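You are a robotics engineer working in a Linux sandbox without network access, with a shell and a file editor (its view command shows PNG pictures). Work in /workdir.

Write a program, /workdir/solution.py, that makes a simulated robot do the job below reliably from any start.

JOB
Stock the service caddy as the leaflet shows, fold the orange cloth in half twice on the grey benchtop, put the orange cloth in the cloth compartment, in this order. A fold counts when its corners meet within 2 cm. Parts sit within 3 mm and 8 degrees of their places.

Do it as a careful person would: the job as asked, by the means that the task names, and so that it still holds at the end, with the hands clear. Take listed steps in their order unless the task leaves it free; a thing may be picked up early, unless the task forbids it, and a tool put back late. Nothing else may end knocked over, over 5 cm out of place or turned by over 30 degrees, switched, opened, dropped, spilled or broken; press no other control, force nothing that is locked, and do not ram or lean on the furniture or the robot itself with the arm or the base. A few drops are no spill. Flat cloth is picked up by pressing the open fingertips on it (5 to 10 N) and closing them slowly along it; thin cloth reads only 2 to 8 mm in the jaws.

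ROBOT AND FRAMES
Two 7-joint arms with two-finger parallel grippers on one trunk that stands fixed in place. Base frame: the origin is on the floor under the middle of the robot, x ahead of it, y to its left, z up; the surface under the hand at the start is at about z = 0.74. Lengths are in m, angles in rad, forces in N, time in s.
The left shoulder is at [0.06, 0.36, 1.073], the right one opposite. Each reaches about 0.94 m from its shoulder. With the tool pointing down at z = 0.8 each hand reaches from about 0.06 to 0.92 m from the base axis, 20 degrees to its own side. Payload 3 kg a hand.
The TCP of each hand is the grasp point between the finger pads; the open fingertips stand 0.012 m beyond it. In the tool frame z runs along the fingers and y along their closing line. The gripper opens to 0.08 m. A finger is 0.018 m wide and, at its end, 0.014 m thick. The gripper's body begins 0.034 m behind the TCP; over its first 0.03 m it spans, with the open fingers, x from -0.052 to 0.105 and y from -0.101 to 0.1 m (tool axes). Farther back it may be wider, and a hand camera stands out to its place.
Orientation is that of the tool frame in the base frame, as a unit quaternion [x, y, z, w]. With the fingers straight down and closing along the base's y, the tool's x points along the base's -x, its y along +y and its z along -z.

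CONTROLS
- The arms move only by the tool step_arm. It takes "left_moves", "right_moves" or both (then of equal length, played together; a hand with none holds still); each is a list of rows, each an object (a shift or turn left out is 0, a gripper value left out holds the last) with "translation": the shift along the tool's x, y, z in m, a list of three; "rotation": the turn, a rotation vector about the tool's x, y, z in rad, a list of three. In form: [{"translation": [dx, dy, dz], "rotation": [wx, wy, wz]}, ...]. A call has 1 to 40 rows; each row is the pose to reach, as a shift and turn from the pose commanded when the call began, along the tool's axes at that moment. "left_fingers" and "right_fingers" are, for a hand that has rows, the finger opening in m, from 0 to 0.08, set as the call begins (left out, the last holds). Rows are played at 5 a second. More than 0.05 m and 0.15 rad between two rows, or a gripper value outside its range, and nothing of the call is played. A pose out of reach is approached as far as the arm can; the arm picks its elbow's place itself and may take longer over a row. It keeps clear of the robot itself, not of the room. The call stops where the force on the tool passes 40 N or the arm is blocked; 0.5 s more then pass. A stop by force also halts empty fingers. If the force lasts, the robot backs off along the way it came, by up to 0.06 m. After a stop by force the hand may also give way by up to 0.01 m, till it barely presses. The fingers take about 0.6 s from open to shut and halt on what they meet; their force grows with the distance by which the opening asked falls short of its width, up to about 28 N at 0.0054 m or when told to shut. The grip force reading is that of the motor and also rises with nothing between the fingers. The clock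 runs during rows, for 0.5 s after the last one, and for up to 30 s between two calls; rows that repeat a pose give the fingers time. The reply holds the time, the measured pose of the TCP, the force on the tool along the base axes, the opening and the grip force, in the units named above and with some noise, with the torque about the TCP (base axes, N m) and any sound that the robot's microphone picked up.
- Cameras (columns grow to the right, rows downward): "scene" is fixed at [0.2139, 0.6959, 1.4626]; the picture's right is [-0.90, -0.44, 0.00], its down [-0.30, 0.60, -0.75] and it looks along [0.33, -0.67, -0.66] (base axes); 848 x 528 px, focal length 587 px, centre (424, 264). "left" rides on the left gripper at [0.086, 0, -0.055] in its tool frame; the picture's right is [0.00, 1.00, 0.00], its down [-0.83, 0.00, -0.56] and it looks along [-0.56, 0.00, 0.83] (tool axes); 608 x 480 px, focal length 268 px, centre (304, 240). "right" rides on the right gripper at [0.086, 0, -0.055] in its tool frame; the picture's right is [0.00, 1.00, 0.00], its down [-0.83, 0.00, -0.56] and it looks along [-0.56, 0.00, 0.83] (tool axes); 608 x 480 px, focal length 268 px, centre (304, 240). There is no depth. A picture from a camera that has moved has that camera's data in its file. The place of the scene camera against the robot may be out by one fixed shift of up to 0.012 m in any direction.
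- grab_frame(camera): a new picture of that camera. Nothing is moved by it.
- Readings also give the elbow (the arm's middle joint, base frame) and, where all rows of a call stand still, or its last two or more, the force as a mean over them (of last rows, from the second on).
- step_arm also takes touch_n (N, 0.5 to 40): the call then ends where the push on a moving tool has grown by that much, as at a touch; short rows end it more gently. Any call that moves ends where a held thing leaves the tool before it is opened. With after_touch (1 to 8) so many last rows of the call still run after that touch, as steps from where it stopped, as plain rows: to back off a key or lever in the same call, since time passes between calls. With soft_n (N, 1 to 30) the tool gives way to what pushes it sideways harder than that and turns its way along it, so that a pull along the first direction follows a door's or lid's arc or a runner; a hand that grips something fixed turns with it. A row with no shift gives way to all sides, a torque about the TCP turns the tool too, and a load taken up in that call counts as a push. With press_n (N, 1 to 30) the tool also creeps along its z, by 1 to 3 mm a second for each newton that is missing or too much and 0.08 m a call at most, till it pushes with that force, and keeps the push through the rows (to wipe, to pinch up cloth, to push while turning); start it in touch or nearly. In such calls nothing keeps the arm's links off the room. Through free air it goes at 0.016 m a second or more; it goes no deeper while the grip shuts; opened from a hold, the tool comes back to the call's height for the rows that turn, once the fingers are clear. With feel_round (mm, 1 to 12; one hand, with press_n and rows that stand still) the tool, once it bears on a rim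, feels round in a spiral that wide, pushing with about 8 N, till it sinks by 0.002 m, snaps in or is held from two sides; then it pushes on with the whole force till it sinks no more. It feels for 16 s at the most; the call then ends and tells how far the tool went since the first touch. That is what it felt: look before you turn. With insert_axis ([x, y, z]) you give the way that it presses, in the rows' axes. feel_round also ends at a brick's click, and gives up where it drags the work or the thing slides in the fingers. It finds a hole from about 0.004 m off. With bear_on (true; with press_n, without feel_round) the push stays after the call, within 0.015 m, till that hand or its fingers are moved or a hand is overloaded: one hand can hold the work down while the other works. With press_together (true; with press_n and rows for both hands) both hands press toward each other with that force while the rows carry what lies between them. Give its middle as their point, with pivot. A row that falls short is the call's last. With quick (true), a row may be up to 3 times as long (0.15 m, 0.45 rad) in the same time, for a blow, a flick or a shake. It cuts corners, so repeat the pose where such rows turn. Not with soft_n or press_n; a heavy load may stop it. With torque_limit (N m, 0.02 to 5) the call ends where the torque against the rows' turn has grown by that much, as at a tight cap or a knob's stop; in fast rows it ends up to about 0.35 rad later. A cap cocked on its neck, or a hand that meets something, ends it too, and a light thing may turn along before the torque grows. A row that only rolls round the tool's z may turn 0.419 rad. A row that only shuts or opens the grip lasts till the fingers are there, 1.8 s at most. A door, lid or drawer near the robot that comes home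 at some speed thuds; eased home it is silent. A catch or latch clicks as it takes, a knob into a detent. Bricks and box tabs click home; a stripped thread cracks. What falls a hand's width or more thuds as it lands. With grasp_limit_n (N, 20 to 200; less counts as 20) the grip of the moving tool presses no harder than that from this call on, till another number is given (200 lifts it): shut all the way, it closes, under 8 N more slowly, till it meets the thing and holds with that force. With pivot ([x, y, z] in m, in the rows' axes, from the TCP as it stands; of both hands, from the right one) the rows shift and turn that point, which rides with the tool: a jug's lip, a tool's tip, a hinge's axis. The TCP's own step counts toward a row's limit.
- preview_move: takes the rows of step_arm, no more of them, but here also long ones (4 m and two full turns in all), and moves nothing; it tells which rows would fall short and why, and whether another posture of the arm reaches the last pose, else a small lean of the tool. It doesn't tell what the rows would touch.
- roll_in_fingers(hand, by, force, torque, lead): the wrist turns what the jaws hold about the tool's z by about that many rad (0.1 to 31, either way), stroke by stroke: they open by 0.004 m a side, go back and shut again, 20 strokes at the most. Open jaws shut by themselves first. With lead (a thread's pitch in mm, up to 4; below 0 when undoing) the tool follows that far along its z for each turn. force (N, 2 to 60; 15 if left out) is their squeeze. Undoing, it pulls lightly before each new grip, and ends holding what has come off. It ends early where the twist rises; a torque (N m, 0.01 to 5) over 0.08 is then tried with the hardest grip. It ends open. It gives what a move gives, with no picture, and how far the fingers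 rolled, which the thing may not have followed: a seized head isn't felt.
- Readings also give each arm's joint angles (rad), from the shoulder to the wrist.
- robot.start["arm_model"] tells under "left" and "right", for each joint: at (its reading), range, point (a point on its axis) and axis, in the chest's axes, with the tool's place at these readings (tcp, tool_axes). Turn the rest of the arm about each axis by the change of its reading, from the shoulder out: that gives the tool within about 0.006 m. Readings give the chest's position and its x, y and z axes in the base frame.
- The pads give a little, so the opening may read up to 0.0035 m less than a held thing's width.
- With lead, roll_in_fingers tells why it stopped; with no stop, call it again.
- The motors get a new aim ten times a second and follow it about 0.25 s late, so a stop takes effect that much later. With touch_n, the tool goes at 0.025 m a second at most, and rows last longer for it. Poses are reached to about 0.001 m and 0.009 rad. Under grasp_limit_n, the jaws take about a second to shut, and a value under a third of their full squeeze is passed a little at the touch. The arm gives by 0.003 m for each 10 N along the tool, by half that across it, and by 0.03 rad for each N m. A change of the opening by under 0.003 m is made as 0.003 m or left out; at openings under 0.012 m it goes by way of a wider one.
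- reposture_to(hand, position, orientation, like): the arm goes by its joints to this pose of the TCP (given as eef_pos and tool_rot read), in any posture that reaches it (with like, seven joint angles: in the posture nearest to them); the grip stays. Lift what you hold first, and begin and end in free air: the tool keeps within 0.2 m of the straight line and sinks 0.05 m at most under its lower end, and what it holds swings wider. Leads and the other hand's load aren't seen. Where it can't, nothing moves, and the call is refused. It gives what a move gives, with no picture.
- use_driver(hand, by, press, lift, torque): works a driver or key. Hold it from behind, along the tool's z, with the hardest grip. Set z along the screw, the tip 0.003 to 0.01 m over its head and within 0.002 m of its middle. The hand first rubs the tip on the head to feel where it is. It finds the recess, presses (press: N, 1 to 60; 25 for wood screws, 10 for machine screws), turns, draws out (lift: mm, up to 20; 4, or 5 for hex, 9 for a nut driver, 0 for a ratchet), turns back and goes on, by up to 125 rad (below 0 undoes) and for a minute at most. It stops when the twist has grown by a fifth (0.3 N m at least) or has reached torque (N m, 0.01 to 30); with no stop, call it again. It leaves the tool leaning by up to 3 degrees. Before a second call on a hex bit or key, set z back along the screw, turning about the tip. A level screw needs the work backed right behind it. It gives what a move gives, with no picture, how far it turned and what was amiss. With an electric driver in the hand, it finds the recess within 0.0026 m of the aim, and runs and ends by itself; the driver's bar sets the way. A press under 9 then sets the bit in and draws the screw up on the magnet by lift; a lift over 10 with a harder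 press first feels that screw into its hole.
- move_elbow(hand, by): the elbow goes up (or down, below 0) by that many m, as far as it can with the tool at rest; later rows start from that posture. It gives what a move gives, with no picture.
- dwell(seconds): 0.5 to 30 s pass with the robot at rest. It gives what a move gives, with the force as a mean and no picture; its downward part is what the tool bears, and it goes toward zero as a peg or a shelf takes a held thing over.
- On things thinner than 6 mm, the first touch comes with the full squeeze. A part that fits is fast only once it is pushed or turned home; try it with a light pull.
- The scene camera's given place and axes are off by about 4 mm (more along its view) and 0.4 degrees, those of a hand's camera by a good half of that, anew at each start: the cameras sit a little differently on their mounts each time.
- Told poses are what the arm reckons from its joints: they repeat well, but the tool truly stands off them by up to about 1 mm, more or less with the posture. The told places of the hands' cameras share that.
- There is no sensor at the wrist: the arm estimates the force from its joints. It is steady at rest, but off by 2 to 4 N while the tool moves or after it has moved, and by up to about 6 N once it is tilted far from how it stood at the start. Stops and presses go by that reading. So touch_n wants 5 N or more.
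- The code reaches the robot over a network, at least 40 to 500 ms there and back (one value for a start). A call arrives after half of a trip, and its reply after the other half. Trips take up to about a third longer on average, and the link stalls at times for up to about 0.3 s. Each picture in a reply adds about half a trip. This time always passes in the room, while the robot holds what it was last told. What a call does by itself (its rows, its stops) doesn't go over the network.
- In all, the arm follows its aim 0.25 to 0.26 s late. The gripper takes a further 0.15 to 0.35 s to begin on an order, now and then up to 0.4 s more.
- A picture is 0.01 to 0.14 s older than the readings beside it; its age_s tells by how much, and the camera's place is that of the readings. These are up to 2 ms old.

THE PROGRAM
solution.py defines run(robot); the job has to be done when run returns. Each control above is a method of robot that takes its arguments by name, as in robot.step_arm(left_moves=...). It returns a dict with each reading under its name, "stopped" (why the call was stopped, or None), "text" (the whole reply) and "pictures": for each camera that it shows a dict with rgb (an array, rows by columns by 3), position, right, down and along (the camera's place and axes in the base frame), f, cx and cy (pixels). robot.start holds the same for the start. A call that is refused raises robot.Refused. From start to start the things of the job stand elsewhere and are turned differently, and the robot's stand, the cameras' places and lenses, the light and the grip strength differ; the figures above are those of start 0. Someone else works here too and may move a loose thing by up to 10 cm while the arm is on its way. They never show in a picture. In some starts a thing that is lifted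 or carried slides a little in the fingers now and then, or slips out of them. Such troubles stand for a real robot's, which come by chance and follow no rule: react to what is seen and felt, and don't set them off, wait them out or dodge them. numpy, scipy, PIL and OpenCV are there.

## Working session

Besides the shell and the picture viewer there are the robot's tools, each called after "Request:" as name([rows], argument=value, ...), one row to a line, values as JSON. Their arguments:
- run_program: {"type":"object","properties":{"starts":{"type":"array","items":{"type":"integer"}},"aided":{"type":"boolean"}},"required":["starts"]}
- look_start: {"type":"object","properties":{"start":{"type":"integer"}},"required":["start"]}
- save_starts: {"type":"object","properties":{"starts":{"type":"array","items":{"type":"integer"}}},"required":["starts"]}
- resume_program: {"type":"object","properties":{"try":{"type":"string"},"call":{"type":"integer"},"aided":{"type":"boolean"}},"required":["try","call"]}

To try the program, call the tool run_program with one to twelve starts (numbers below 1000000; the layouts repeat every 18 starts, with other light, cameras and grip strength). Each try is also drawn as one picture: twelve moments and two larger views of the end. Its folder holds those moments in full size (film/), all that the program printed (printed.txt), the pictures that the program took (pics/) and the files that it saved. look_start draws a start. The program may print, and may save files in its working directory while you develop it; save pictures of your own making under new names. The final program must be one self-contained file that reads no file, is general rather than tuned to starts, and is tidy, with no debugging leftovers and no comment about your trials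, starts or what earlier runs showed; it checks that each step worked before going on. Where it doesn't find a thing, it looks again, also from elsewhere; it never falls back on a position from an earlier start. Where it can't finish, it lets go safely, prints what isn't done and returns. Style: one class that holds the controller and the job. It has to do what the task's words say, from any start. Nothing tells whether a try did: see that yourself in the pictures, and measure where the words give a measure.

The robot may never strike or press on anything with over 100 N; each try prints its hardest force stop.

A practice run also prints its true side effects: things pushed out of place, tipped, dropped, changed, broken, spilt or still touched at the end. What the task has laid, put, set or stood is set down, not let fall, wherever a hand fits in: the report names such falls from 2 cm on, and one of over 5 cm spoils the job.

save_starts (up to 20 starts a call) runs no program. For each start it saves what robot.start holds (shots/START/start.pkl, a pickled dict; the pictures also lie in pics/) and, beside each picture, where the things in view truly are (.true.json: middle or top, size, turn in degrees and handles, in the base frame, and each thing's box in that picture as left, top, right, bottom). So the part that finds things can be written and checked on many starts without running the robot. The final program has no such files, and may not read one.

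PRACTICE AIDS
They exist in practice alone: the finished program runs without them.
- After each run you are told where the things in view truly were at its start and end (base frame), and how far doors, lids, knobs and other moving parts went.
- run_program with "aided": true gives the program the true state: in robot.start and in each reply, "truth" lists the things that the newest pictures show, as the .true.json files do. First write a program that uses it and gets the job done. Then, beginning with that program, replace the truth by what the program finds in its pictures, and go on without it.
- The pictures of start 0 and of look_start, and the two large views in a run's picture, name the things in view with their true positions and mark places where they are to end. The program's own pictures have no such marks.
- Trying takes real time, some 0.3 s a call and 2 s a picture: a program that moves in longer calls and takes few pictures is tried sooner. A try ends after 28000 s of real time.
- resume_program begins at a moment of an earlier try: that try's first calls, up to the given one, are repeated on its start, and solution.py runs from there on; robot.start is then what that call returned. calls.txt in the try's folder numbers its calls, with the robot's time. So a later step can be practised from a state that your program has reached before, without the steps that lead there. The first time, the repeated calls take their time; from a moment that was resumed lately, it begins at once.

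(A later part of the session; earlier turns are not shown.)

```bash
cd /workdir; cat src/a_head.py src/b_geom.py src/c_see.py
```

```text
"""Stock the service caddy, fold the orange cloth twice and lay it into the cloth compartment.

A tool pose is (x, y, z, yaw, pitch, roll) in the base frame. With all angles 0 the fingers
point down and close along y, and the hand camera is on the robot's side. A positive pitch
leans the fingertips away from the camera. The place of a thing is a 4 x 4 matrix.
"""
import itertools
import math
from types import SimpleNamespace as Bag

import cv2
import numpy as np
from scipy.optimize import least_squares
from scipy.spatial.transform import Rotation

HANDS = ("left", "right")
OTHER = {"left": "right", "right": "left"}
SIDE = {"left": 1.0, "right": -1.0}
SHOULDER = {"left": np.array([0.06, 0.36, 1.073]), "right": np.array([0.06, -0.36, 1.073])}
UP = np.array([0.0, 0.0, 1.0])
FINGERTIP = 0.012
RIGHTING = 0.44  # the pitch at which a fallen part is taken, so that a quarter turn stands it up

BENCH_HEIGHT = 0.74
BENCH_SIZE = (0.58, 0.835)
LEAFLET_WIDTH, LEAFLET_DEPTH = 0.42, 0.193
LEAFLET_FOOT, LEAFLET_TOP = (0.0, 0.003), (0.153, 0.265)  # (depth, height) of the sheet's edges
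CADDY_SIZE = (0.316, 0.2, 0.024)
CADDY_FLOOR, SOCKET_RIM, SOCKET_WALL = 0.004, 0.0205, 0.0036
COMPARTMENT_MIDDLE, COMPARTMENT_SIZE = (-0.059, 0.0), 0.19

LID = 0.010  # tubes and pots have a darker lid; boxes have their label in the upper half
LABEL_FREE = 0.55  # the share of a part's picture that its label leaves to its colour at the least
# Hue (degrees), its tolerance and the least saturation, with the benchtop taken as grey.
COLOURS = {
    "red": (2, 9, 0.40), "brown": (20, 8, 0.28), "orange": (34, 13, 0.33), "yellow": (46.5, 6, 0.45),
    "green": (138, 30, 0.22), "blue": (220, 18, 0.35), "purple": (265, 18, 0.26),
}


def solid(colour, size, bottom, top, bevel=0.0007):
    """An upright prism with blunt edges: a cylinder for one size (diameter), a box for two."""
    def ring(inset):
        if len(size) == 1:
            turn = np.linspace(0, 2 * math.pi, 24, endpoint=False)
            return np.c_[np.cos(turn), np.sin(turn)] * (size[0] / 2 - inset)
        return np.array([[1, 1], [-1, 1], [-1, -1], [1, -1]]) * (np.array(size) / 2 - inset - bevel / 2)

    levels = ((bevel, bottom), (0, bottom + bevel), (0, top - bevel), (bevel, top))
    points = np.vstack([np.c_[ring(inset), np.full(len(ring(0)), z)] for inset, z in levels])
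    return Bag(colour=colour, round=len(size) == 1, size=np.resize(size, 2), ring=ring(0),
               bottom=bottom, top=top, points=points)


def part(name, socket, hold, *solids):
    """A part, its socket's place in the caddy and the height at which it is held."""
    body, key = solids[0], next(s for s in solids if s.colour != "white")
    return Bag(name=name, socket=socket, hold=hold, solids=solids, body=body, key=key, round=body.round,
               bottle=body.round and len(solids) > 1, size=body.size,
               height=solids[-1].top, points=np.vstack([s.points for s in solids]))


# The leaflet's steps, in their order.
PARTS = (
    part("white cleaner bottle", (0.128, 0.0702), 0.050,
         solid("white", [0.028], 0, 0.0613), solid("red", [0.0156], 0.0613, 0.072)),
    part("black battery pack", (0.128, 0.0234), 0.048,
         solid("black", [0.016, 0.030], 0, 0.056), solid("white", [0.007, 0.011], 0.056, 0.0593)),
    part("green screw tube", (0.128, -0.0234), 0.046, solid("green", [0.0218], 0, 0.058)),
    part("brown oil bottle", (0.128, -0.0702), 0.043,
         solid("brown", [0.025], 0, 0.0495), solid("white", [0.0124], 0.0495, 0.060)),
    part("yellow grease pot", (0.066, 0.0702), 0.036, solid("yellow", [0.0309], 0, 0.040)),
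    part("purple fuse box", (0.066, 0.0234), 0.037, solid("purple", [0.018, 0.024], 0, 0.040)),
    part("blue servo tester", (0.066, -0.0234), 0.041,
         solid("blue", [0.017, 0.032], 0, 0.046), solid("black", [0.0097], 0.046, 0.0544)),
    part("red horn box", (0.066, -0.0702), 0.037, solid("red", [0.024, 0.028], 0, 0.042)),
)


# ---------------------------------------------------------------- geometry

def unit(v):
    return v / (np.linalg.norm(v, axis=-1, keepdims=True) + 1e-12)


def wrap(angle, around=0.0, period=2 * math.pi):
    return (angle - around + period / 2) % period - period / 2 + around


def heading(v):
    return math.atan2(v[1], v[0])


def place(origin, turn=(0, 0, 0)):
    """The matrix of a place, from its origin and a rotation vector or a yaw."""
    matrix = np.eye(4)
    matrix[:3, :3] = Rotation.from_rotvec(UP * turn if np.isscalar(turn) else turn).as_matrix()
    matrix[:3, 3] = origin
    return matrix


def carry(matrix, points):
    return np.asarray(points) @ matrix[:3, :3].T + matrix[:3, 3]


def tool_place(pose):
    matrix = place(pose[:3])
    matrix[:3, :3] = Rotation.from_euler("ZYX", [pose[3], -pose[4], pose[5]]).as_matrix() * [-1, 1, -1]
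    return matrix


def tool_pose(hand, matrix):
    """The pose of a tool place, with the yaw taken within the wrist's range."""
    yaw, pitch, roll = Rotation.from_matrix(matrix[:3, :3] * [-1, 1, -1]).as_euler("ZYX")
    middle = heading(matrix[:3, 3] - SHOULDER[hand]) - SIDE[hand] * math.pi / 4
    return np.r_[matrix[:3, 3], wrap(yaw, middle), -pitch, roll]


def pose_at(point, yaw=0.0, pitch=0.0, roll=0.0):
    return np.r_[point, yaw, pitch, roll]


def shifted(pose, by):
    return pose + np.r_[by, 0, 0, 0]


def backed(pose, distance):
    return shifted(pose, -distance * tool_place(pose)[:3, 2])


def viewing(point, distance, yaw=0.0, pitch=-0.3):
    """The tool pose whose camera has the point in the clear part of its picture."""
    axes = tool_place(pose_at((0, 0, 0), yaw, pitch))[:3, :3]
    camera = np.asarray(point) - distance * axes @ [-0.37, 0, 0.93]
    return pose_at(camera - axes @ [0.086, 0, -0.055], yaw, pitch)


def steps_between(a, b, step, turn=0.13):
    return max(1, math.ceil(max(np.linalg.norm(b[:3] - a[:3]) / step, np.linalg.norm(b[3:] - a[3:]) / turn)))


def lattice(*axes):
    return np.stack(np.meshgrid(*axes, indexing="ij"), -1).reshape(-1, len(axes))


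def block(low, high, pitch):
    return lattice(*[np.linspace(a, b, math.ceil((b - a) / pitch) + 1) for a, b in zip(low, high)])


def along_ring(ring, pitch, shortest=0.0):
    """Points along the sides of a closed polygon that are long enough, and its direction at each."""
    points, directions = [], []
    for a, b in zip(ring, np.roll(ring, -1, 0)):
        length = np.linalg.norm(b - a)
        count = max(int(length > shortest), round(length / pitch))
        share = (np.arange(count) + 1) / (count + 1)
        points.append(a + share[:, None] * (b - a))
        directions.append(np.tile(unit(b - a), (count, 1)))
    return np.vstack(points), np.vstack(directions)


def rectangle(size, z=0.0):
    return np.c_[np.array([[1, 1], [-1, 1], [-1, -1], [1, -1]]) * np.array(size[:2]) / 2, np.full(4, z)]


def lies(matrix):
    return matrix[2, 2] < 0.7


def end_for_end(thing, matrix):
    return matrix @ place(UP * thing.body.top, (math.pi, 0, 0))


def postures(thing, fallen, step):
    """The ways in which a part can stand, or lie, on the origin."""
    if not fallen:
        return [place((0, 0, 0), yaw) for yaw in np.arange(0, step / 2 if thing.round else 3.1, step)]
    return [place(UP * thing.size[side] / 2, yaw) @ place((0, 0, 0), (0, math.pi / 2, 0))
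            @ place(-UP * thing.height / 2, side * math.pi / 2)
            for side in range(2 - thing.round) for yaw in np.arange(0, 6.2 if len(thing.solids) > 1 else 3.1, step)]


def solid_distance(shape, matrix, points):
    local = (points - matrix[:3, 3]) @ matrix[:3, :3]
    if shape.round:
        across = np.linalg.norm(local[:, :2], axis=1, keepdims=True) - shape.size[0] / 2
    else:
        across = np.abs(local[:, :2]) - shape.size / 2
    gaps = np.c_[across, np.maximum(local[:, 2] - shape.top, shape.bottom - local[:, 2])]
    return np.linalg.norm(np.maximum(gaps, 0), axis=1) + np.minimum(gaps.max(1), 0)


def caddy_distance(matrix, points):
    """Distance from the caddy, with only the cloth compartment taken as hollow."""
    local = (points - matrix[:3, 3]) @ matrix[:3, :3]
    outside = (np.abs(local[:, :2]) - np.array(CADDY_SIZE[:2]) / 2).max(1)
    hollow = COMPARTMENT_SIZE / 2 - np.abs(local[:, :2] - COMPARTMENT_MIDDLE).max(1)
    return np.maximum.reduce([outside, hollow, local[:, 2] - CADDY_SIZE[2]])


def leaflet_distance(matrix, points):
    """Distance from the leaflet with its stand, whose origin is the middle of its foot."""
    x, y, z = ((points - matrix[:3, 3]) @ matrix[:3, :3]).T
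    slope = unit(np.subtract(LEAFLET_TOP, LEAFLET_FOOT))
    front = np.maximum(z * slope[0] - x * slope[1], -x)
    gaps = np.c_[np.maximum.reduce([front, z - LEAFLET_TOP[1], x - LEAFLET_DEPTH]), np.abs(y) - LEAFLET_WIDTH / 2]
    return np.linalg.norm(np.maximum(gaps, 0), axis=1) + np.minimum(gaps.max(1), 0)


# ---------------------------------------------------------------- the arm's shape

HAND_BODY = np.vstack([
    block((-0.013, -0.096, -0.034), (0.013, 0.096, -0.034), 0.012),
    block((-0.023, -0.102, -0.066), (0.023, 0.102, -0.066), 0.024),
    block((-0.023, -0.102, -0.115), (0.023, 0.102, -0.115), 0.046),
    block((-0.052, -0.017, -0.083), (-0.028, 0.017, -0.043), 0.024),
    block((0.072, -0.016, -0.083), (0.108, 0.016, -0.044), 0.024),
])
PAD = block((-0.009, 0, -0.005), (0.009, 0.0145, FINGERTIP), 0.009)
KNUCKLE = np.vstack([block((-0.010, 0.010, -0.012), (0.010, 0.020, -0.012), 0.01),
                     block((-0.011, 0.010, -0.034), (0.011, 0.027, -0.021), 0.013)])


def fingers(opening, shape):
    one = shape + [0, opening / 2, 0]
    return one, one * [1, -1, 1]


def arm_shape(hand, pose):
    """Whether the arm reaches the pose with its elbow up, and balls that cover its wrist."""
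    matrix = tool_place(pose)
    axis = matrix[:3, 2]
    flange = pose[:3] - 0.207 * axis
    outward = unit((flange - SHOULDER[hand]) * [1, 1, 0])
    hinge = np.cross(outward, UP)
    for _ in range(4):
        offset = unit(np.cross(hinge, axis))
        wrist = flange - 0.088 * offset
        span = wrist - SHOULDER[hand]
        length = np.linalg.norm(span)
        outward = unit(span * [1, 1, 0])
        corner = math.acos(np.clip((0.3928**2 + length**2 - 0.3266**2) / (2 * 0.3928 * length), -1, 1))
        slope = math.asin(span[2] / length) - corner - 0.212
        forearm = outward * math.cos(slope) + UP * math.sin(slope)
        bend = np.cross(axis, forearm)
        hinge = unit(bend + 0.3 * max(0.0, 1 - np.linalg.norm(bend) / 0.5) * np.cross(outward, UP))
        hinge *= math.copysign(1, hinge @ np.cross(outward, UP) + 0.3)
    flex = math.atan2(bend @ hinge, axis @ forearm)
    twist = wrap(math.atan2(hinge @ matrix[:3, 0], -hinge @ matrix[:3, 1]), pose[3] - heading(outward))
    twist *= SIDE[hand]
    sideways = abs(axis @ np.cross(outward, UP))
    reached = 0.215 < length < 0.695 and -3.4 < twist < 1.85 and (flex > 0.25 or flex > -0.4 and sideways < 0.08)
    inner = wrist + SIDE[hand] * 0.075 * hinge
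    balls = [(pose[:3] - 0.14 * axis, 0.055), (flange, 0.06), (flange - 0.05 * axis, 0.055), (wrist, 0.065),
             (inner, 0.06), (inner - 0.1 * forearm, 0.06), (wrist - 0.22 * forearm, 0.075)]
    return reached, np.array([np.r_[centre, radius] for centre, radius in balls])


# ---------------------------------------------------------------- pictures

def project(camera, focal, points):
    local = (points - camera[:3, 3]) @ camera[:3, :3]
    return local[..., :2] / np.maximum(local[..., 2:], 0.01) * focal[0] + focal[1:]


def pixels(view, points):
    return project(view.camera, view.focal, np.asarray(points))


def ground(view, spots, z):
    """Where the lines of sight through these pixels meet the level z."""
    flat = (np.asarray(spots, float) - view.focal[1:]) / view.focal[0]
    rays = np.concatenate([flat, np.ones_like(flat[..., :1])], -1) @ view.camera[:3, :3].T
    return view.camera[:3, 3] + rays * (z - view.camera[2, 3]) / np.minimum(rays[..., 2:], -1e-3)


def sample(image, spots):
    """Image values at the given pixels; NaN outside the picture."""
    flat = np.ascontiguousarray(spots, np.float32).reshape(-1, 2)
    grid = np.resize(flat, (len(flat) // 1024 + 1, 1024, 2))
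    values = cv2.remap(image, grid, None, cv2.INTER_LINEAR, borderValue=(np.nan,) * 4)
    return values.reshape(-1, *image.shape[2:])[:len(flat)].reshape(spots.shape[:-1] + image.shape[2:])


def mean_seen(values, least=0.4):
    """The mean over the last axis without NaN; NaN where too few values are left."""
    seen = np.isfinite(values)
    mean = np.where(seen, values, 0).sum(-1) / np.maximum(seen.sum(-1), 1)
    return np.where(seen.sum(-1) > least * values.shape[-1], mean, np.nan)


def cover(view, points, margin=2):
    """A mask of the pixels that the convex hull of the points takes up."""
    mask = np.zeros(view.rgb.shape[:2], np.uint8)
    hull = cv2.convexHull(np.clip(pixels(view, points), -5000, 5000).round().astype(np.int32))
    cv2.fillConvexPoly(mask, hull, 1)
    cv2.polylines(mask, [hull], True, 1, 2 * margin + 1)
    return mask > 0


def without(view, bodies):
    """The view with the pixels blanked that these convex bodies hide."""
    rgb = view.rgb.copy()
    for points in bodies:
        rgb[cover(view, points)] = np.nan
    return Bag(**{**vars(view), "rgb": rgb, "maps": {}})


def ramp(values, low, high):
    return np.clip((values - low) / (high - low), 0, 1)


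def likeness(view, colour):
    """For each pixel, from 0 to 1, how well it has the named colour."""
    if colour not in view.maps:
        hue, saturation, value = cv2.split(cv2.cvtColor(np.nan_to_num(view.rgb), cv2.COLOR_RGB2HSV))
        if colour == "black":
            width = 2 * round(0.022 * view.focal[0] / max(0.1, view.camera[2, 3] - BENCH_HEIGHT - 0.03)) + 1
            around = cv2.morphologyEx(value, cv2.MORPH_CLOSE, np.ones((width, width))).clip(0.05, 1)
            darkest = cv2.erode(np.nan_to_num(view.rgb.max(2), nan=1), np.ones((width // 2, width // 2))) + 0.02
            fit = ramp(value / around, 0.78, 0.48) * ramp(value / darkest, 2.6, 1.6) * ramp(saturation * value, 0.14, 0.08)
        elif colour == "white":
            fit = ramp(value, 0.75, 1.1) * ramp(saturation, 0.3, 0.15)
        else:
            middle, tolerance, least = COLOURS[colour]
            fit = ramp(np.abs(wrap(hue, middle, 360) - middle), 1.25 * tolerance, 0.75 * tolerance)
            fit *= ramp(saturation, 0.75 * least, 1.25 * least) * ramp(value, 0.08, 0.16)
        view.maps[colour] = np.where(np.isnan(view.rgb[..., 0]), np.nan, fit).astype(np.float32)
    return view.maps[colour]


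def silhouette(view, matrix, shape, pitch):
    """Points on the outline of a convex solid in a view, and the outline's direction there."""
    spots = pixels(view, carry(matrix, shape.points)).astype(np.float32)
    ring = shape.points[cv2.convexHull(spots, returnPoints=False)[:, 0]]
    return along_ring(ring, pitch, 0.0012)


def depth_inside(view, matrix, shape, points):
    """How many pixels inside a solid's outline the points of the same thing appear."""
    hull = cv2.convexHull(pixels(view, carry(matrix, shape.points)).astype(np.float32))
    return np.array([cv2.pointPolygonTest(hull, tuple(p), True) for p in pixels(view, carry(matrix, points)).tolist()])


def sees_top(thing, view, matrix):
    return carry(np.linalg.inv(matrix), view.camera[:3, 3])[2] > thing.body.top


def part_outline(thing, view, matrix):
    points, directions = silhouette(view, matrix, thing.body, 0.002)
    if len(thing.solids) > 1:
        clear = depth_inside(view, matrix, thing.solids[1], points) < -1.5
        cap_points, cap_directions = silhouette(view, matrix, thing.solids[1], 0.002)
        shown = sees_top(thing, view, matrix) | (depth_inside(view, matrix, thing.body, cap_points) < -1.5)
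        points = np.vstack([points[clear], cap_points[shown]])
        directions = np.vstack([directions[clear], cap_directions[shown]])
    return points, directions


def part_probes(thing, view, matrix):
    """Points that show the part's main colour, points around it that do not, and its cap."""
    points, directions = silhouette(view, matrix, thing.key, 0.004)
    middle = thing.key.points.mean(0)
    sight = carry(np.linalg.inv(matrix), view.camera[:3, 3]) - middle
    outward = unit(np.cross(directions, sight))
    outward *= np.sign(((points - middle) * outward).sum(1, keepdims=True))
    inside = np.vstack([points - 0.002 * outward, (points[::2] + middle) / 2])
    cap = np.zeros((0, 3))
    if thing.solids[-1] is not thing.key and sees_top(thing, view, matrix):
        inside = inside[depth_inside(view, matrix, thing.solids[-1], inside) < -0.5]
        cap = UP[None] * thing.height
    return inside, points + 0.003 * outward, cap


def part_scores(thing, view, matrix, shifts):
    """How well a view shows the part at the given place, moved by each of the shifts."""
    def seen(points, colour):
        return mean_seen(sample(likeness(view, colour), pixels(view, carry(matrix, points) + shifts[:, None])))

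    inside, outside, cap = part_probes(thing, view, matrix)
    shown = seen(inside, thing.key.colour)
    score = 0.5 * shown + 0.5 * np.minimum(1, shown / LABEL_FREE) - 1.2 * seen(outside, thing.key.colour)
    if len(cap):
        score *= 0.8 + 0.2 * np.nan_to_num(seen(cap, thing.solids[-1].colour), nan=0.5)
    return score


def top_sign(thing, view, matrix):
    """How clearly a view shows the lid or label where this place has it: about 1 if so, 0 if not."""
    top, ring = thing.body.top, thing.body.ring
    if thing.round:
        normals, light, dark = unit(ring), top - LID - np.array([0.0015, 0.0025]), top - LID + np.array([0.0015, 0.0025])
    else:
        ring = lattice(np.array([-0.5, 0.5]), np.linspace(-0.3, 0.3, 7)) * thing.size
        normals, light, dark = np.sign(ring) * [1, 0], top * np.linspace(0.6, 0.82, 5), top * np.linspace(0.18, 0.4, 5)
    eye = carry(np.linalg.inv(matrix), view.camera[:3, 3]) - UP * top / 2
    ring = ring[normals @ unit(eye)[:2] > 0.3]
    spots = [pixels(view, carry(matrix, np.c_[np.repeat(ring, len(z), 0), np.tile(z, len(ring))])) for z in (light, dark)]
    if thing.round:
        plain = np.min([sample(likeness(view, thing.key.colour), s) for s in spots], axis=0) > 0.5
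        contrast = np.log(np.divide(*[sample(view.rgb, s[plain]).max(1) + 0.02 for s in spots])) / 0.2
    else:
        contrast = np.log(np.divide(*[sample(view.rgb, s).min(1) + 0.05 for s in spots]))
    return np.nanmedian(contrast) if np.isfinite(contrast).sum() > 3 else 0.0


def socket_outline(*_):
    rims = [along_ring(np.c_[s.ring + p.socket, np.full(len(s.ring), SOCKET_RIM)], 0.004)
            for p in PARTS for s in [solid("white", p.size[:2 - p.round] + 2 * SOCKET_WALL, 0, 0, 0)]]
    return np.vstack([r[0] for r in rims]), np.vstack([r[1] for r in rims])


def leaflet_outline(*_):
    (x0, z0), (x1, z1), y = LEAFLET_FOOT, LEAFLET_TOP, LEAFLET_WIDTH / 2
    return along_ring(np.array([[x0, y, z0], [x0, -y, z0], [x1, -y, z1], [x1, y, z1]]), 0.008)


def bench_outline(*_):
    """The free edges of the benchtop: the near one and the left one."""
    points, directions = along_ring(rectangle(BENCH_SIZE), 0.01)
    free = (directions[:, 0] < -0.5) | (directions[:, 1] < -0.5)
    return points[free], directions[free]


def fit_edges(views, arrange, outline, spread, reaches, bright_inside=False, start=0.0):
    """Fit an outline to the edges in the views.

    arrange(state, view) gives the camera's place and the thing's place for a state, which
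    is expected within spread of 0. Blur may swell the whole outline a little. Returns the
    state and the share of the outline in sight that lies on an edge, with short sides
    counting as much as long ones.
    """
    state, swell, share = np.zeros(len(spread)) + start, 0.0, 0.0
    for reach in reaches:
        found, in_sight, weights = [], [], []
        for view in views:
            camera, matrix = arrange(state, view)
            points, directions = outline(view, matrix)
            spots = project(camera, view.focal, carry(matrix, points))
            course = unit(project(camera, view.focal, carry(matrix, points + 1e-4 * directions)) - spots)
            normals = course[:, ::-1] * [-1, 1]
            offsets = np.arange(-reach - 0.75, reach + 0.8, 0.25)
            profile = np.sqrt(sample(view.rgb, spots[:, None] + normals[:, None] * offsets[:, None]))
            change = profile[:, :-6] - profile[:, 6:]
            strength = change.sum(2) / math.sqrt(3) if bright_inside else np.linalg.norm(change, axis=2)
            offsets = offsets[3:-3]
            clear = np.isfinite(strength).all(1)
            strength = np.nan_to_num(strength)
            peaks = (strength[:, 1:-1] >= strength[:, :-2]) & (strength[:, 1:-1] >= strength[:, 2:])
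            merit = peaks * strength[:, 1:-1] * np.exp(-0.5 * (offsets[1:-1] / reach) ** 2)
            good = clear & (merit.max(1) > 0.035)
            edges = spots + normals * offsets[1:-1][merit.argmax(1), None]
            found.append((view, points[good], edges[good], normals[good]))
            weight = clear.sum() / (8 + (np.maximum(normals @ normals[clear].T, 0) ** 8).sum(1))
            in_sight += list(weight[clear])
            weights += list(weight[good])
        if len(in_sight) < 12:
            return state, 0.0

        def misses(scaled):
            gaps = []
            for view, points, edges, normals in found:
                camera, matrix = arrange(scaled[1:] * spread, view)
                gaps.append(((project(camera, view.focal, carry(matrix, points)) - edges) * normals).sum(1))
            return np.concatenate(gaps) + 0.15 * scaled[0]

        def cost(scaled):
            gaps = misses(scaled)
            return np.r_[np.sign(gaps) * reach / 3 * np.sqrt(np.log1p((3 * gaps / reach) ** 2)), scaled]

        scaled = least_squares(cost, np.r_[swell, state / spread], max_nfev=12).x
        state, swell = scaled[1:] * spread, scaled[0]
        share = np.dot(np.abs(misses(scaled)) < 1.0, weights) / sum(in_sight)
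    return state, share


def refine(views, matrix, outline, spread, reaches, bright_inside=False, axes=None):
    """The place near the given one that fits best, and the share of its outline that is met.

    spread holds the expected shift and turn along and about the given axes (else the base's).
    """
    spread = np.asarray(spread, float)
    free = spread > 0
    pivot = place(matrix[:3, 3]) if axes is None else axes

    def moved(state):
        full = np.zeros(6)
        full[free] = state
        return pivot @ place(full[:3], full[3:]) @ np.linalg.inv(pivot) @ matrix

    state, share = fit_edges(views, lambda s, view: (view.camera, moved(s)), outline, spread[free], reaches,
                             bright_inside)
    return moved(state), share


def distinct(scored, count, apart):
    """The best few of (score, place) pairs that lie apart from each other."""
    best = []
    for _, matrix in sorted(scored, key=lambda pair: -pair[0]):
        if len(best) < count and all(np.linalg.norm(matrix[:3, 3] - other[:3, 3]) > apart for other in best):
            best.append(matrix)
    return best


def sweep(views, feature, inside, outside, origins, yaws, count=1):
    """Among level places, those where the feature is highest inside as against outside."""
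    scored = []
    images = [feature(view).astype(np.float32) for view in views]
    for yaw in yaws:
        turn = place((0, 0, 0), yaw)
        contrast = np.hstack([sample(image, pixels(view, carry(turn, inside) + origins[:, None]))
                              - sample(image, pixels(view, carry(turn, outside) + origins[:, None]))
                              for view, image in zip(views, images)])
        scores = np.nan_to_num(mean_seen(np.clip(contrast, -1, 1), 0.25), nan=-1)
        scored += [(scores[i], place(origins[i], yaw)) for i in np.argsort(-scores)[:20 * count]]
    return distinct(scored, count, 0.025)
```

```bash
cd /workdir; cat src/d_ctrl.py
```

```text
class CaddyJob:
    """The controller of the two arms and the job that it does."""

    def __init__(self, robot):
        self.robot = robot
        self.reading = robot.start
        self.mount = {hand: np.eye(4) for hand in HANDS}
        self.grey = {}
        self.table = BENCH_HEIGHT
        self.bench = self.caddy = self.leaflet = None
        self.places, self.last_seen, self.refuted = {}, {}, []
        self.mishap = False
        self.stocked = set()
        self.held = {hand: None for hand in HANDS}
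        self.heap = np.zeros((0, 3))

    # ------------------------------------------------------------ moving

    def tool(self, hand):
        turn = Rotation.from_quat(self.reading[hand + "_tool_rot"]).as_rotvec()
        return place(self.reading[hand + "_eef_pos"], turn)

    def pose(self, hand):
        return tool_pose(hand, self.tool(hand))

    def opening(self, hand):
        return self.reading[hand + "_grip_width"]

    def rows(self, hand, poses):
        back = np.linalg.inv(self.tool(hand))
        steps = [back @ tool_place(pose) for pose in poses]
        return [{"translation": m[:3, 3].tolist(), "rotation": Rotation.from_matrix(m[:3, :3]).as_rotvec().tolist()}
                for m in steps]

    def move(self, ways, step=0.04, grips=None, **options):
        """Take each hand through its list of poses, together. False if something stopped them."""
        tracks = {hand: [self.pose(hand)] for hand in ways}
        for goals in zip(*ways.values()):
            count = max(steps_between(tracks[hand][-1], goal, step) for hand, goal in zip(ways, goals))
            for hand, goal in zip(ways, goals):
                tracks[hand] += list(np.linspace(tracks[hand][-1], goal, count + 1)[1:])
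        options.update({hand + "_fingers": float(width) for hand, width in (grips or {}).items()})
        tracks = {hand: track[1:] for hand, track in tracks.items()}
        while any(tracks.values()):
            count = 20 if any(abs(t[:40][-1][3] - t[0][3]) > 2.6 for t in tracks.values()) else 40
            moves = {hand + "_moves": self.rows(hand, track[:count]) for hand, track in tracks.items()}
            self.reading = self.robot.step_arm(**moves, **options)
            if self.reading["stopped"]:
                return False
            tracks = {hand: track[count:] for hand, track in tracks.items()}
            if any(t and np.linalg.norm((t[0] - self.pose(hand))[:3]) > 0.048 for hand, t in tracks.items()):
                return False
        return True

    def grip(self, widths, rows=5, **options):
        options.update({hand + "_fingers": float(width) for hand, width in widths.items()})
        self.reading = self.robot.step_arm(**{hand + "_moves": [{}] * rows for hand in widths}, **options)

    def near(self, hand, pose, tolerance=0.004):
        gap = self.pose(hand) - pose
        return np.linalg.norm(gap[:3]) < tolerance and np.linalg.norm(wrap(gap[3:])) < 10 * tolerance

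    def room(self, points, target=None):
        """How far each point is from the leaflet, the wall and the parts other than a target."""
        gaps = [leaflet_distance(self.leaflet, points), BENCH_SIZE[0] / 2 - carry(np.linalg.inv(self.bench), points)[:, 0]]
        if target is not None:
            gaps.append(caddy_distance(self.caddy, points))
        for thing in PARTS:
            if thing.name in self.places and thing is not target:
                gaps += [solid_distance(shape, self.places[thing.name], points) for shape in thing.solids]
        return np.min(gaps, axis=0)

    def clearance(self, hand, poses, opening, target=None, lenient=False):
        """The least gap between the arm and the room over these poses; -1 if one is out of reach."""
        tips = np.vstack(fingers(opening, np.vstack([PAD, KNUCKLE])))
        if self.held[hand] is not None:
            tips = np.vstack([tips, carry(self.held[hand].matrix, self.held[hand].thing.points[::3])])
        points, radii, lowest = [], [], np.inf
        for pose in poses:
            reached, balls = arm_shape(hand, pose)
            if not reached and not lenient:
                return -1.0
            matrix = tool_place(pose)
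            body = carry(matrix, HAND_BODY)
            points += [carry(matrix, tips), body, balls[:, :3]]
            radii += [np.zeros(len(tips) + len(body)), balls[:, 3]]
            lowest = min(lowest, body[:, 2].min(), (balls[:, 2] - balls[:, 3]).min())
        return min((self.room(np.vstack(points), target) - np.concatenate(radii)).min(), lowest - self.table)

    def routes(self, hand, start, goal):
        """Lists of poses to pass between two poses, the plainest first."""
        def raised(pose, z):
            return shifted(pose, UP * max(0.0, z - pose[2]))

        def drawn_back(pose, x):
            return shifted(pose, [min(0.0, x - pose[0]), 0, 0])

        cruise = self.table + 0.095 + (self.held[hand].thing.hold if self.held[hand] else 0.005)
        for z in (cruise, cruise + 0.06):
            a, b = raised(start, z), raised(goal, z)
            yield from ([a, b], [a, np.r_[a[:3], b[3:]], b], [a, np.r_[b[:3], a[3:]], b])
            for x in self.leaflet[0, 3] - np.array([0.0, 0.06, 0.12]):
                yield [a, drawn_back(a, x), drawn_back(b, x), b]
            middle = np.array([self.leaflet[0, 3] - 0.14, SIDE[hand] * 0.06, z])
            yield [a, np.r_[middle, a[3:]], np.r_[middle, a[3], 0, 0], np.r_[middle, b[3], 0, 0], np.r_[middle, b[3:]], b]
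        yield [raised(start, self.table + 0.35), raised(goal, self.table + 0.35)]

    def travel(self, hand, goal, opening=None):
        """Go to a pose in free air, round the leaflet and over everything else."""
        start, width = self.pose(hand), max(self.opening(hand), opening or 0)
        wanted = min(0.015, self.clearance(hand, [start, goal], width, lenient=True) - 0.001)
        best, best_route = -np.inf, None
        for route in self.routes(hand, start, goal):
            corners = [start] + route + [goal]
            poses = np.vstack([np.linspace(a, b, steps_between(a, b, 0.02, 0.2) + 1)[1:]
                               for a, b in zip(corners, corners[1:])])
            gap = self.clearance(hand, poses, width, lenient=True)
            merit = min(0.0, gap - wanted) - 0.002 * sum(not arm_shape(hand, pose)[0] for pose in poses)
            if merit > best and gap > min(wanted, 0.003) - 0.002:
                best, best_route = merit, route
            if best == 0:
                break
        if best_route is None:
            return False
        arrived = self.move({hand: best_route + [goal]}, grips=None if opening is None else {hand: opening})
        if arrived and not self.near(hand, goal) and self.near(hand, goal, 0.03):
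            self.move({hand: [goal, goal]})
        return self.near(hand, goal, 0.008)

    def parking(self, hand):
        return pose_at((0.38, 0.47 if hand == "left" else self.bench[1, 3] - 0.42, self.table + 0.26))

    def park(self, hand):
        if not self.near(hand, self.parking(hand), 0.03):
            self.travel(hand, self.parking(hand))

    # ------------------------------------------------------------ looking

    def look(self, hand):
        """A picture from a hand, with the benchtop's colour as 1 and the hand itself blanked."""
        shot = self.robot.grab_frame(camera=hand)["pictures"][hand]
        told = place(shot["position"])
        told[:3, :3] = Rotation.from_matrix(np.c_[shot["right"], shot["down"], shot["along"]]).as_matrix()
        view = Bag(hand=hand, told=told, camera=told @ self.mount[hand], maps={},
                   focal=np.array([shot["f"], shot["cx"] - 0.5, shot["cy"] - 0.5]),
                   rgb=cv2.GaussianBlur(shot["rgb"].astype(np.float32), (0, 0), 0.6))
        own = [points for shape in (PAD, np.vstack([PAD[PAD[:, 2] < 0], KNUCKLE]))
               for points in fingers(self.opening(hand), shape)]
        view = without(view, [carry(self.tool(hand), points) for points in own])
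        view.rgb[425:] = np.nan
        if self.bench is None:
            spots = block((0.42, -0.24, self.table), (0.55, 0.16, self.table), 0.01)
        else:
            spots = carry(self.bench, block((-0.27, -0.16, 0), (0.27, 0.4, 0), 0.01))
            spots = spots[leaflet_distance(self.leaflet, spots) > 0.02]
        tones = sample(view.rgb, pixels(view, spots))
        tones = tones[np.isfinite(tones[:, 0])]
        tones = tones[np.ptp(tones, axis=1) < 0.3 * tones.max(1, initial=0)]
        if hand in self.grey:
            relative = tones / self.grey[hand]
            tones = tones[(np.ptp(relative, axis=1) < 0.12 * relative.max(1, initial=0)) & (relative[:, 1] > 0.5)]
        if len(tones) > 40:
            self.grey[hand] = np.median(tones, axis=0)
        view.rgb /= self.grey.get(hand, np.nanmedian(view.rgb[::8, ::8], axis=(0, 1)))
        return view

    def find_caddy(self, view, around, span, turn):
        """The caddy's place within a span and turn of the given one, and the share of its rims met."""
        points, directions = socket_outline()
        rims, holes = [(points + inset * np.cross(UP, directions))[::3] for inset in (0.0018, 0.009)]

        def light_on_dark(v):
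            light = np.nan_to_num(v.rgb.mean(2), nan=1.0)
            floor = cv2.morphologyEx(light, cv2.MORPH_OPEN, np.ones((11, 11)))
            return cv2.GaussianBlur((light - floor) * ramp(floor, 0.8, 0.55), (0, 0), 1.0) + 0 * v.rgb[..., 0]

        origins = around[:3, 3] + block((-span, -span, 0), (span, span, 0), 0.003)
        yaws = heading(around[:2, 0]) + np.linspace(-turn, turn, 2 * round(turn / 0.05) + 1)
        rough, = sweep([view], light_on_dark, rims, holes, origins, yaws)
        return refine([view], rough, socket_outline, (0.005, 0.005, 0.005, 0, 0, 0.03), (4, 3, 2), True)

    def find_leaflet(self, views):
        points, directions = leaflet_outline()
        normal = unit(np.array([-LEAFLET_TOP[1], 0, LEAFLET_TOP[0]]))
        inward = np.cross(normal, directions)[::2]

        def warmth(v):
            paper = 6 * np.log((v.rgb[..., 0] + 0.1) / (v.rgb[..., 2] + 0.1))
            return cv2.GaussianBlur(np.clip(paper, -0.3, 0.7) + 0.5 * v.rgb[..., 1].clip(0, 1.3), (0, 0), 1.5)

        origins = lattice(np.arange(0.48, 0.9, 0.006), np.arange(-0.32, 0.15, 0.006), [self.table])
        guesses = sweep(views, warmth, points[::2] + 0.007 * inward, points[::2] - 0.007 * inward, origins,
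                        np.arange(-0.12, 0.13, 0.03), 4)
        return max((refine(views, guess, leaflet_outline, (0.01, 0.01, 0, 0, 0, 0.03), (9, 5, 3, 2), True)
                    for guess in guesses), key=lambda fit: fit[1])

    def find_bench(self, views):
        points, directions = bench_outline()
        inward = np.cross(UP, directions)
        expected = np.r_[carry(self.caddy, [0.0875, 0.278, 0])[:2], self.table]

        def coolness(v):
            return 4 * np.log((v.rgb[..., 2] + 0.1) / (v.rgb[..., 0] + 0.1)) + v.rgb[..., 1]

        origins = expected + block((-0.1, -0.1, 0), (0.1, 0.1, 0), 0.004)
        rough, = sweep(views, coolness, points + 0.004 * inward, points - 0.004 * inward, origins,
                       [heading(self.caddy[:2, 0])])
        return refine(views, rough, bench_outline, (0.005, 0.005, 0, 0, 0, 0.01), (4, 2), True)

    def calibrate(self, hand, views, with_caddy):
        """Find how the camera sits on its mount, and with it the caddy, from views of the sockets."""
        mount, caddy, points = self.mount[hand], self.caddy, socket_outline()[0][::6]
        spread = np.r_[0.002, 0.002, 0.003, [0.002] * 3, np.array([0.005, 0.005, 0.001, 0.02]) * (with_caddy or 1e-3)]
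        seen = [pixels(view, carry(self.find_caddy(view, caddy, 0.024, 0)[0], points)) for view in views]

        def arrange(state, view):
            return (view.told @ mount @ place(state[:3], state[3:6]),
                    place(state[6:9]) @ caddy @ place((0, 0, 0), state[9]))

        def misses(scaled):
            setups = [arrange(scaled * spread, view) for view in views]
            return np.r_[np.ravel([project(camera, view.focal, carry(matrix, points)) - spots
                                   for (camera, matrix), view, spots in zip(setups, views, seen)]), scaled]

        start = least_squares(misses, np.zeros(len(spread)), loss="soft_l1").x * spread
        state, share = fit_edges(views, arrange, socket_outline, spread, (4, 3, 2, 2), True, start)
        if share > 0.55:
            self.mount[hand] = mount @ place(state[:3], state[3:6])
            self.caddy = arrange(state, views[0])[1]
            self.table = self.bench[2, 3] = self.leaflet[2, 3] = self.caddy[2, 3]
        return share

    def survey(self):
        """Find the caddy, the leaflet and the bench, and calibrate both hand cameras."""
        self.move({hand: [np.r_[self.pose(hand)[:2], 1.1, self.pose(hand)[3:]]] for hand in HANDS})
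        for aside in (0, -0.07, 0.06):
            views = []
            for x, pitch in ((0.44, -0.3), (0.5, 0.4), (0.58, -0.15)):
                self.move({hand: [pose_at((x, SIDE[hand] * 0.26 - 0.08 + aside, 1.1), 0, pitch)] for hand in HANDS})
                views += [self.look(hand) for hand in HANDS]
            self.caddy, caddy_share = self.find_caddy(views[-1], place((0.53, -0.42, self.table)), 0.2, 0.15)
            leaflet, leaflet_share = self.find_leaflet(views)
            bench, bench_share = self.find_bench(views)
            if min(caddy_share, leaflet_share, bench_share) > 0.4:
                break
        else:
            raise RuntimeError("the caddy, the leaflet or the bench cannot be made out")
        self.leaflet, self.bench, self.caddy[2, 3] = leaflet, bench, self.table
        self.park("left")
        sockets = carry(self.caddy, [0.097, 0, SOCKET_RIM])
        for hand, stands in (("right", ((0.2, 0, -0.35), (0.2, 0, 0.25), (0.19, 1.57, 0.1), (0.19, 2.3, -0.3))),
                             ("left", ((0.3, -1.1, 0.5), (0.24, -1.1, 0.5)))):
            views = []
            for distance, yaw, pitch in stands:
                poses = [viewing(sockets, distance + more, yaw, pitch) for more in np.arange(0, 0.3, 0.02)]
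                pose = next((p for p in poses if self.clearance(hand, [p], 0.08) > 0.02), None)
                if pose is not None and self.travel(hand, pose):
                    views.append(self.look(hand))
            if self.calibrate(hand, views, hand == "right") <= 0.55 and hand == "right":
                raise RuntimeError("the sockets cannot be measured")
            if hand == "right":
                self.park(hand)
```

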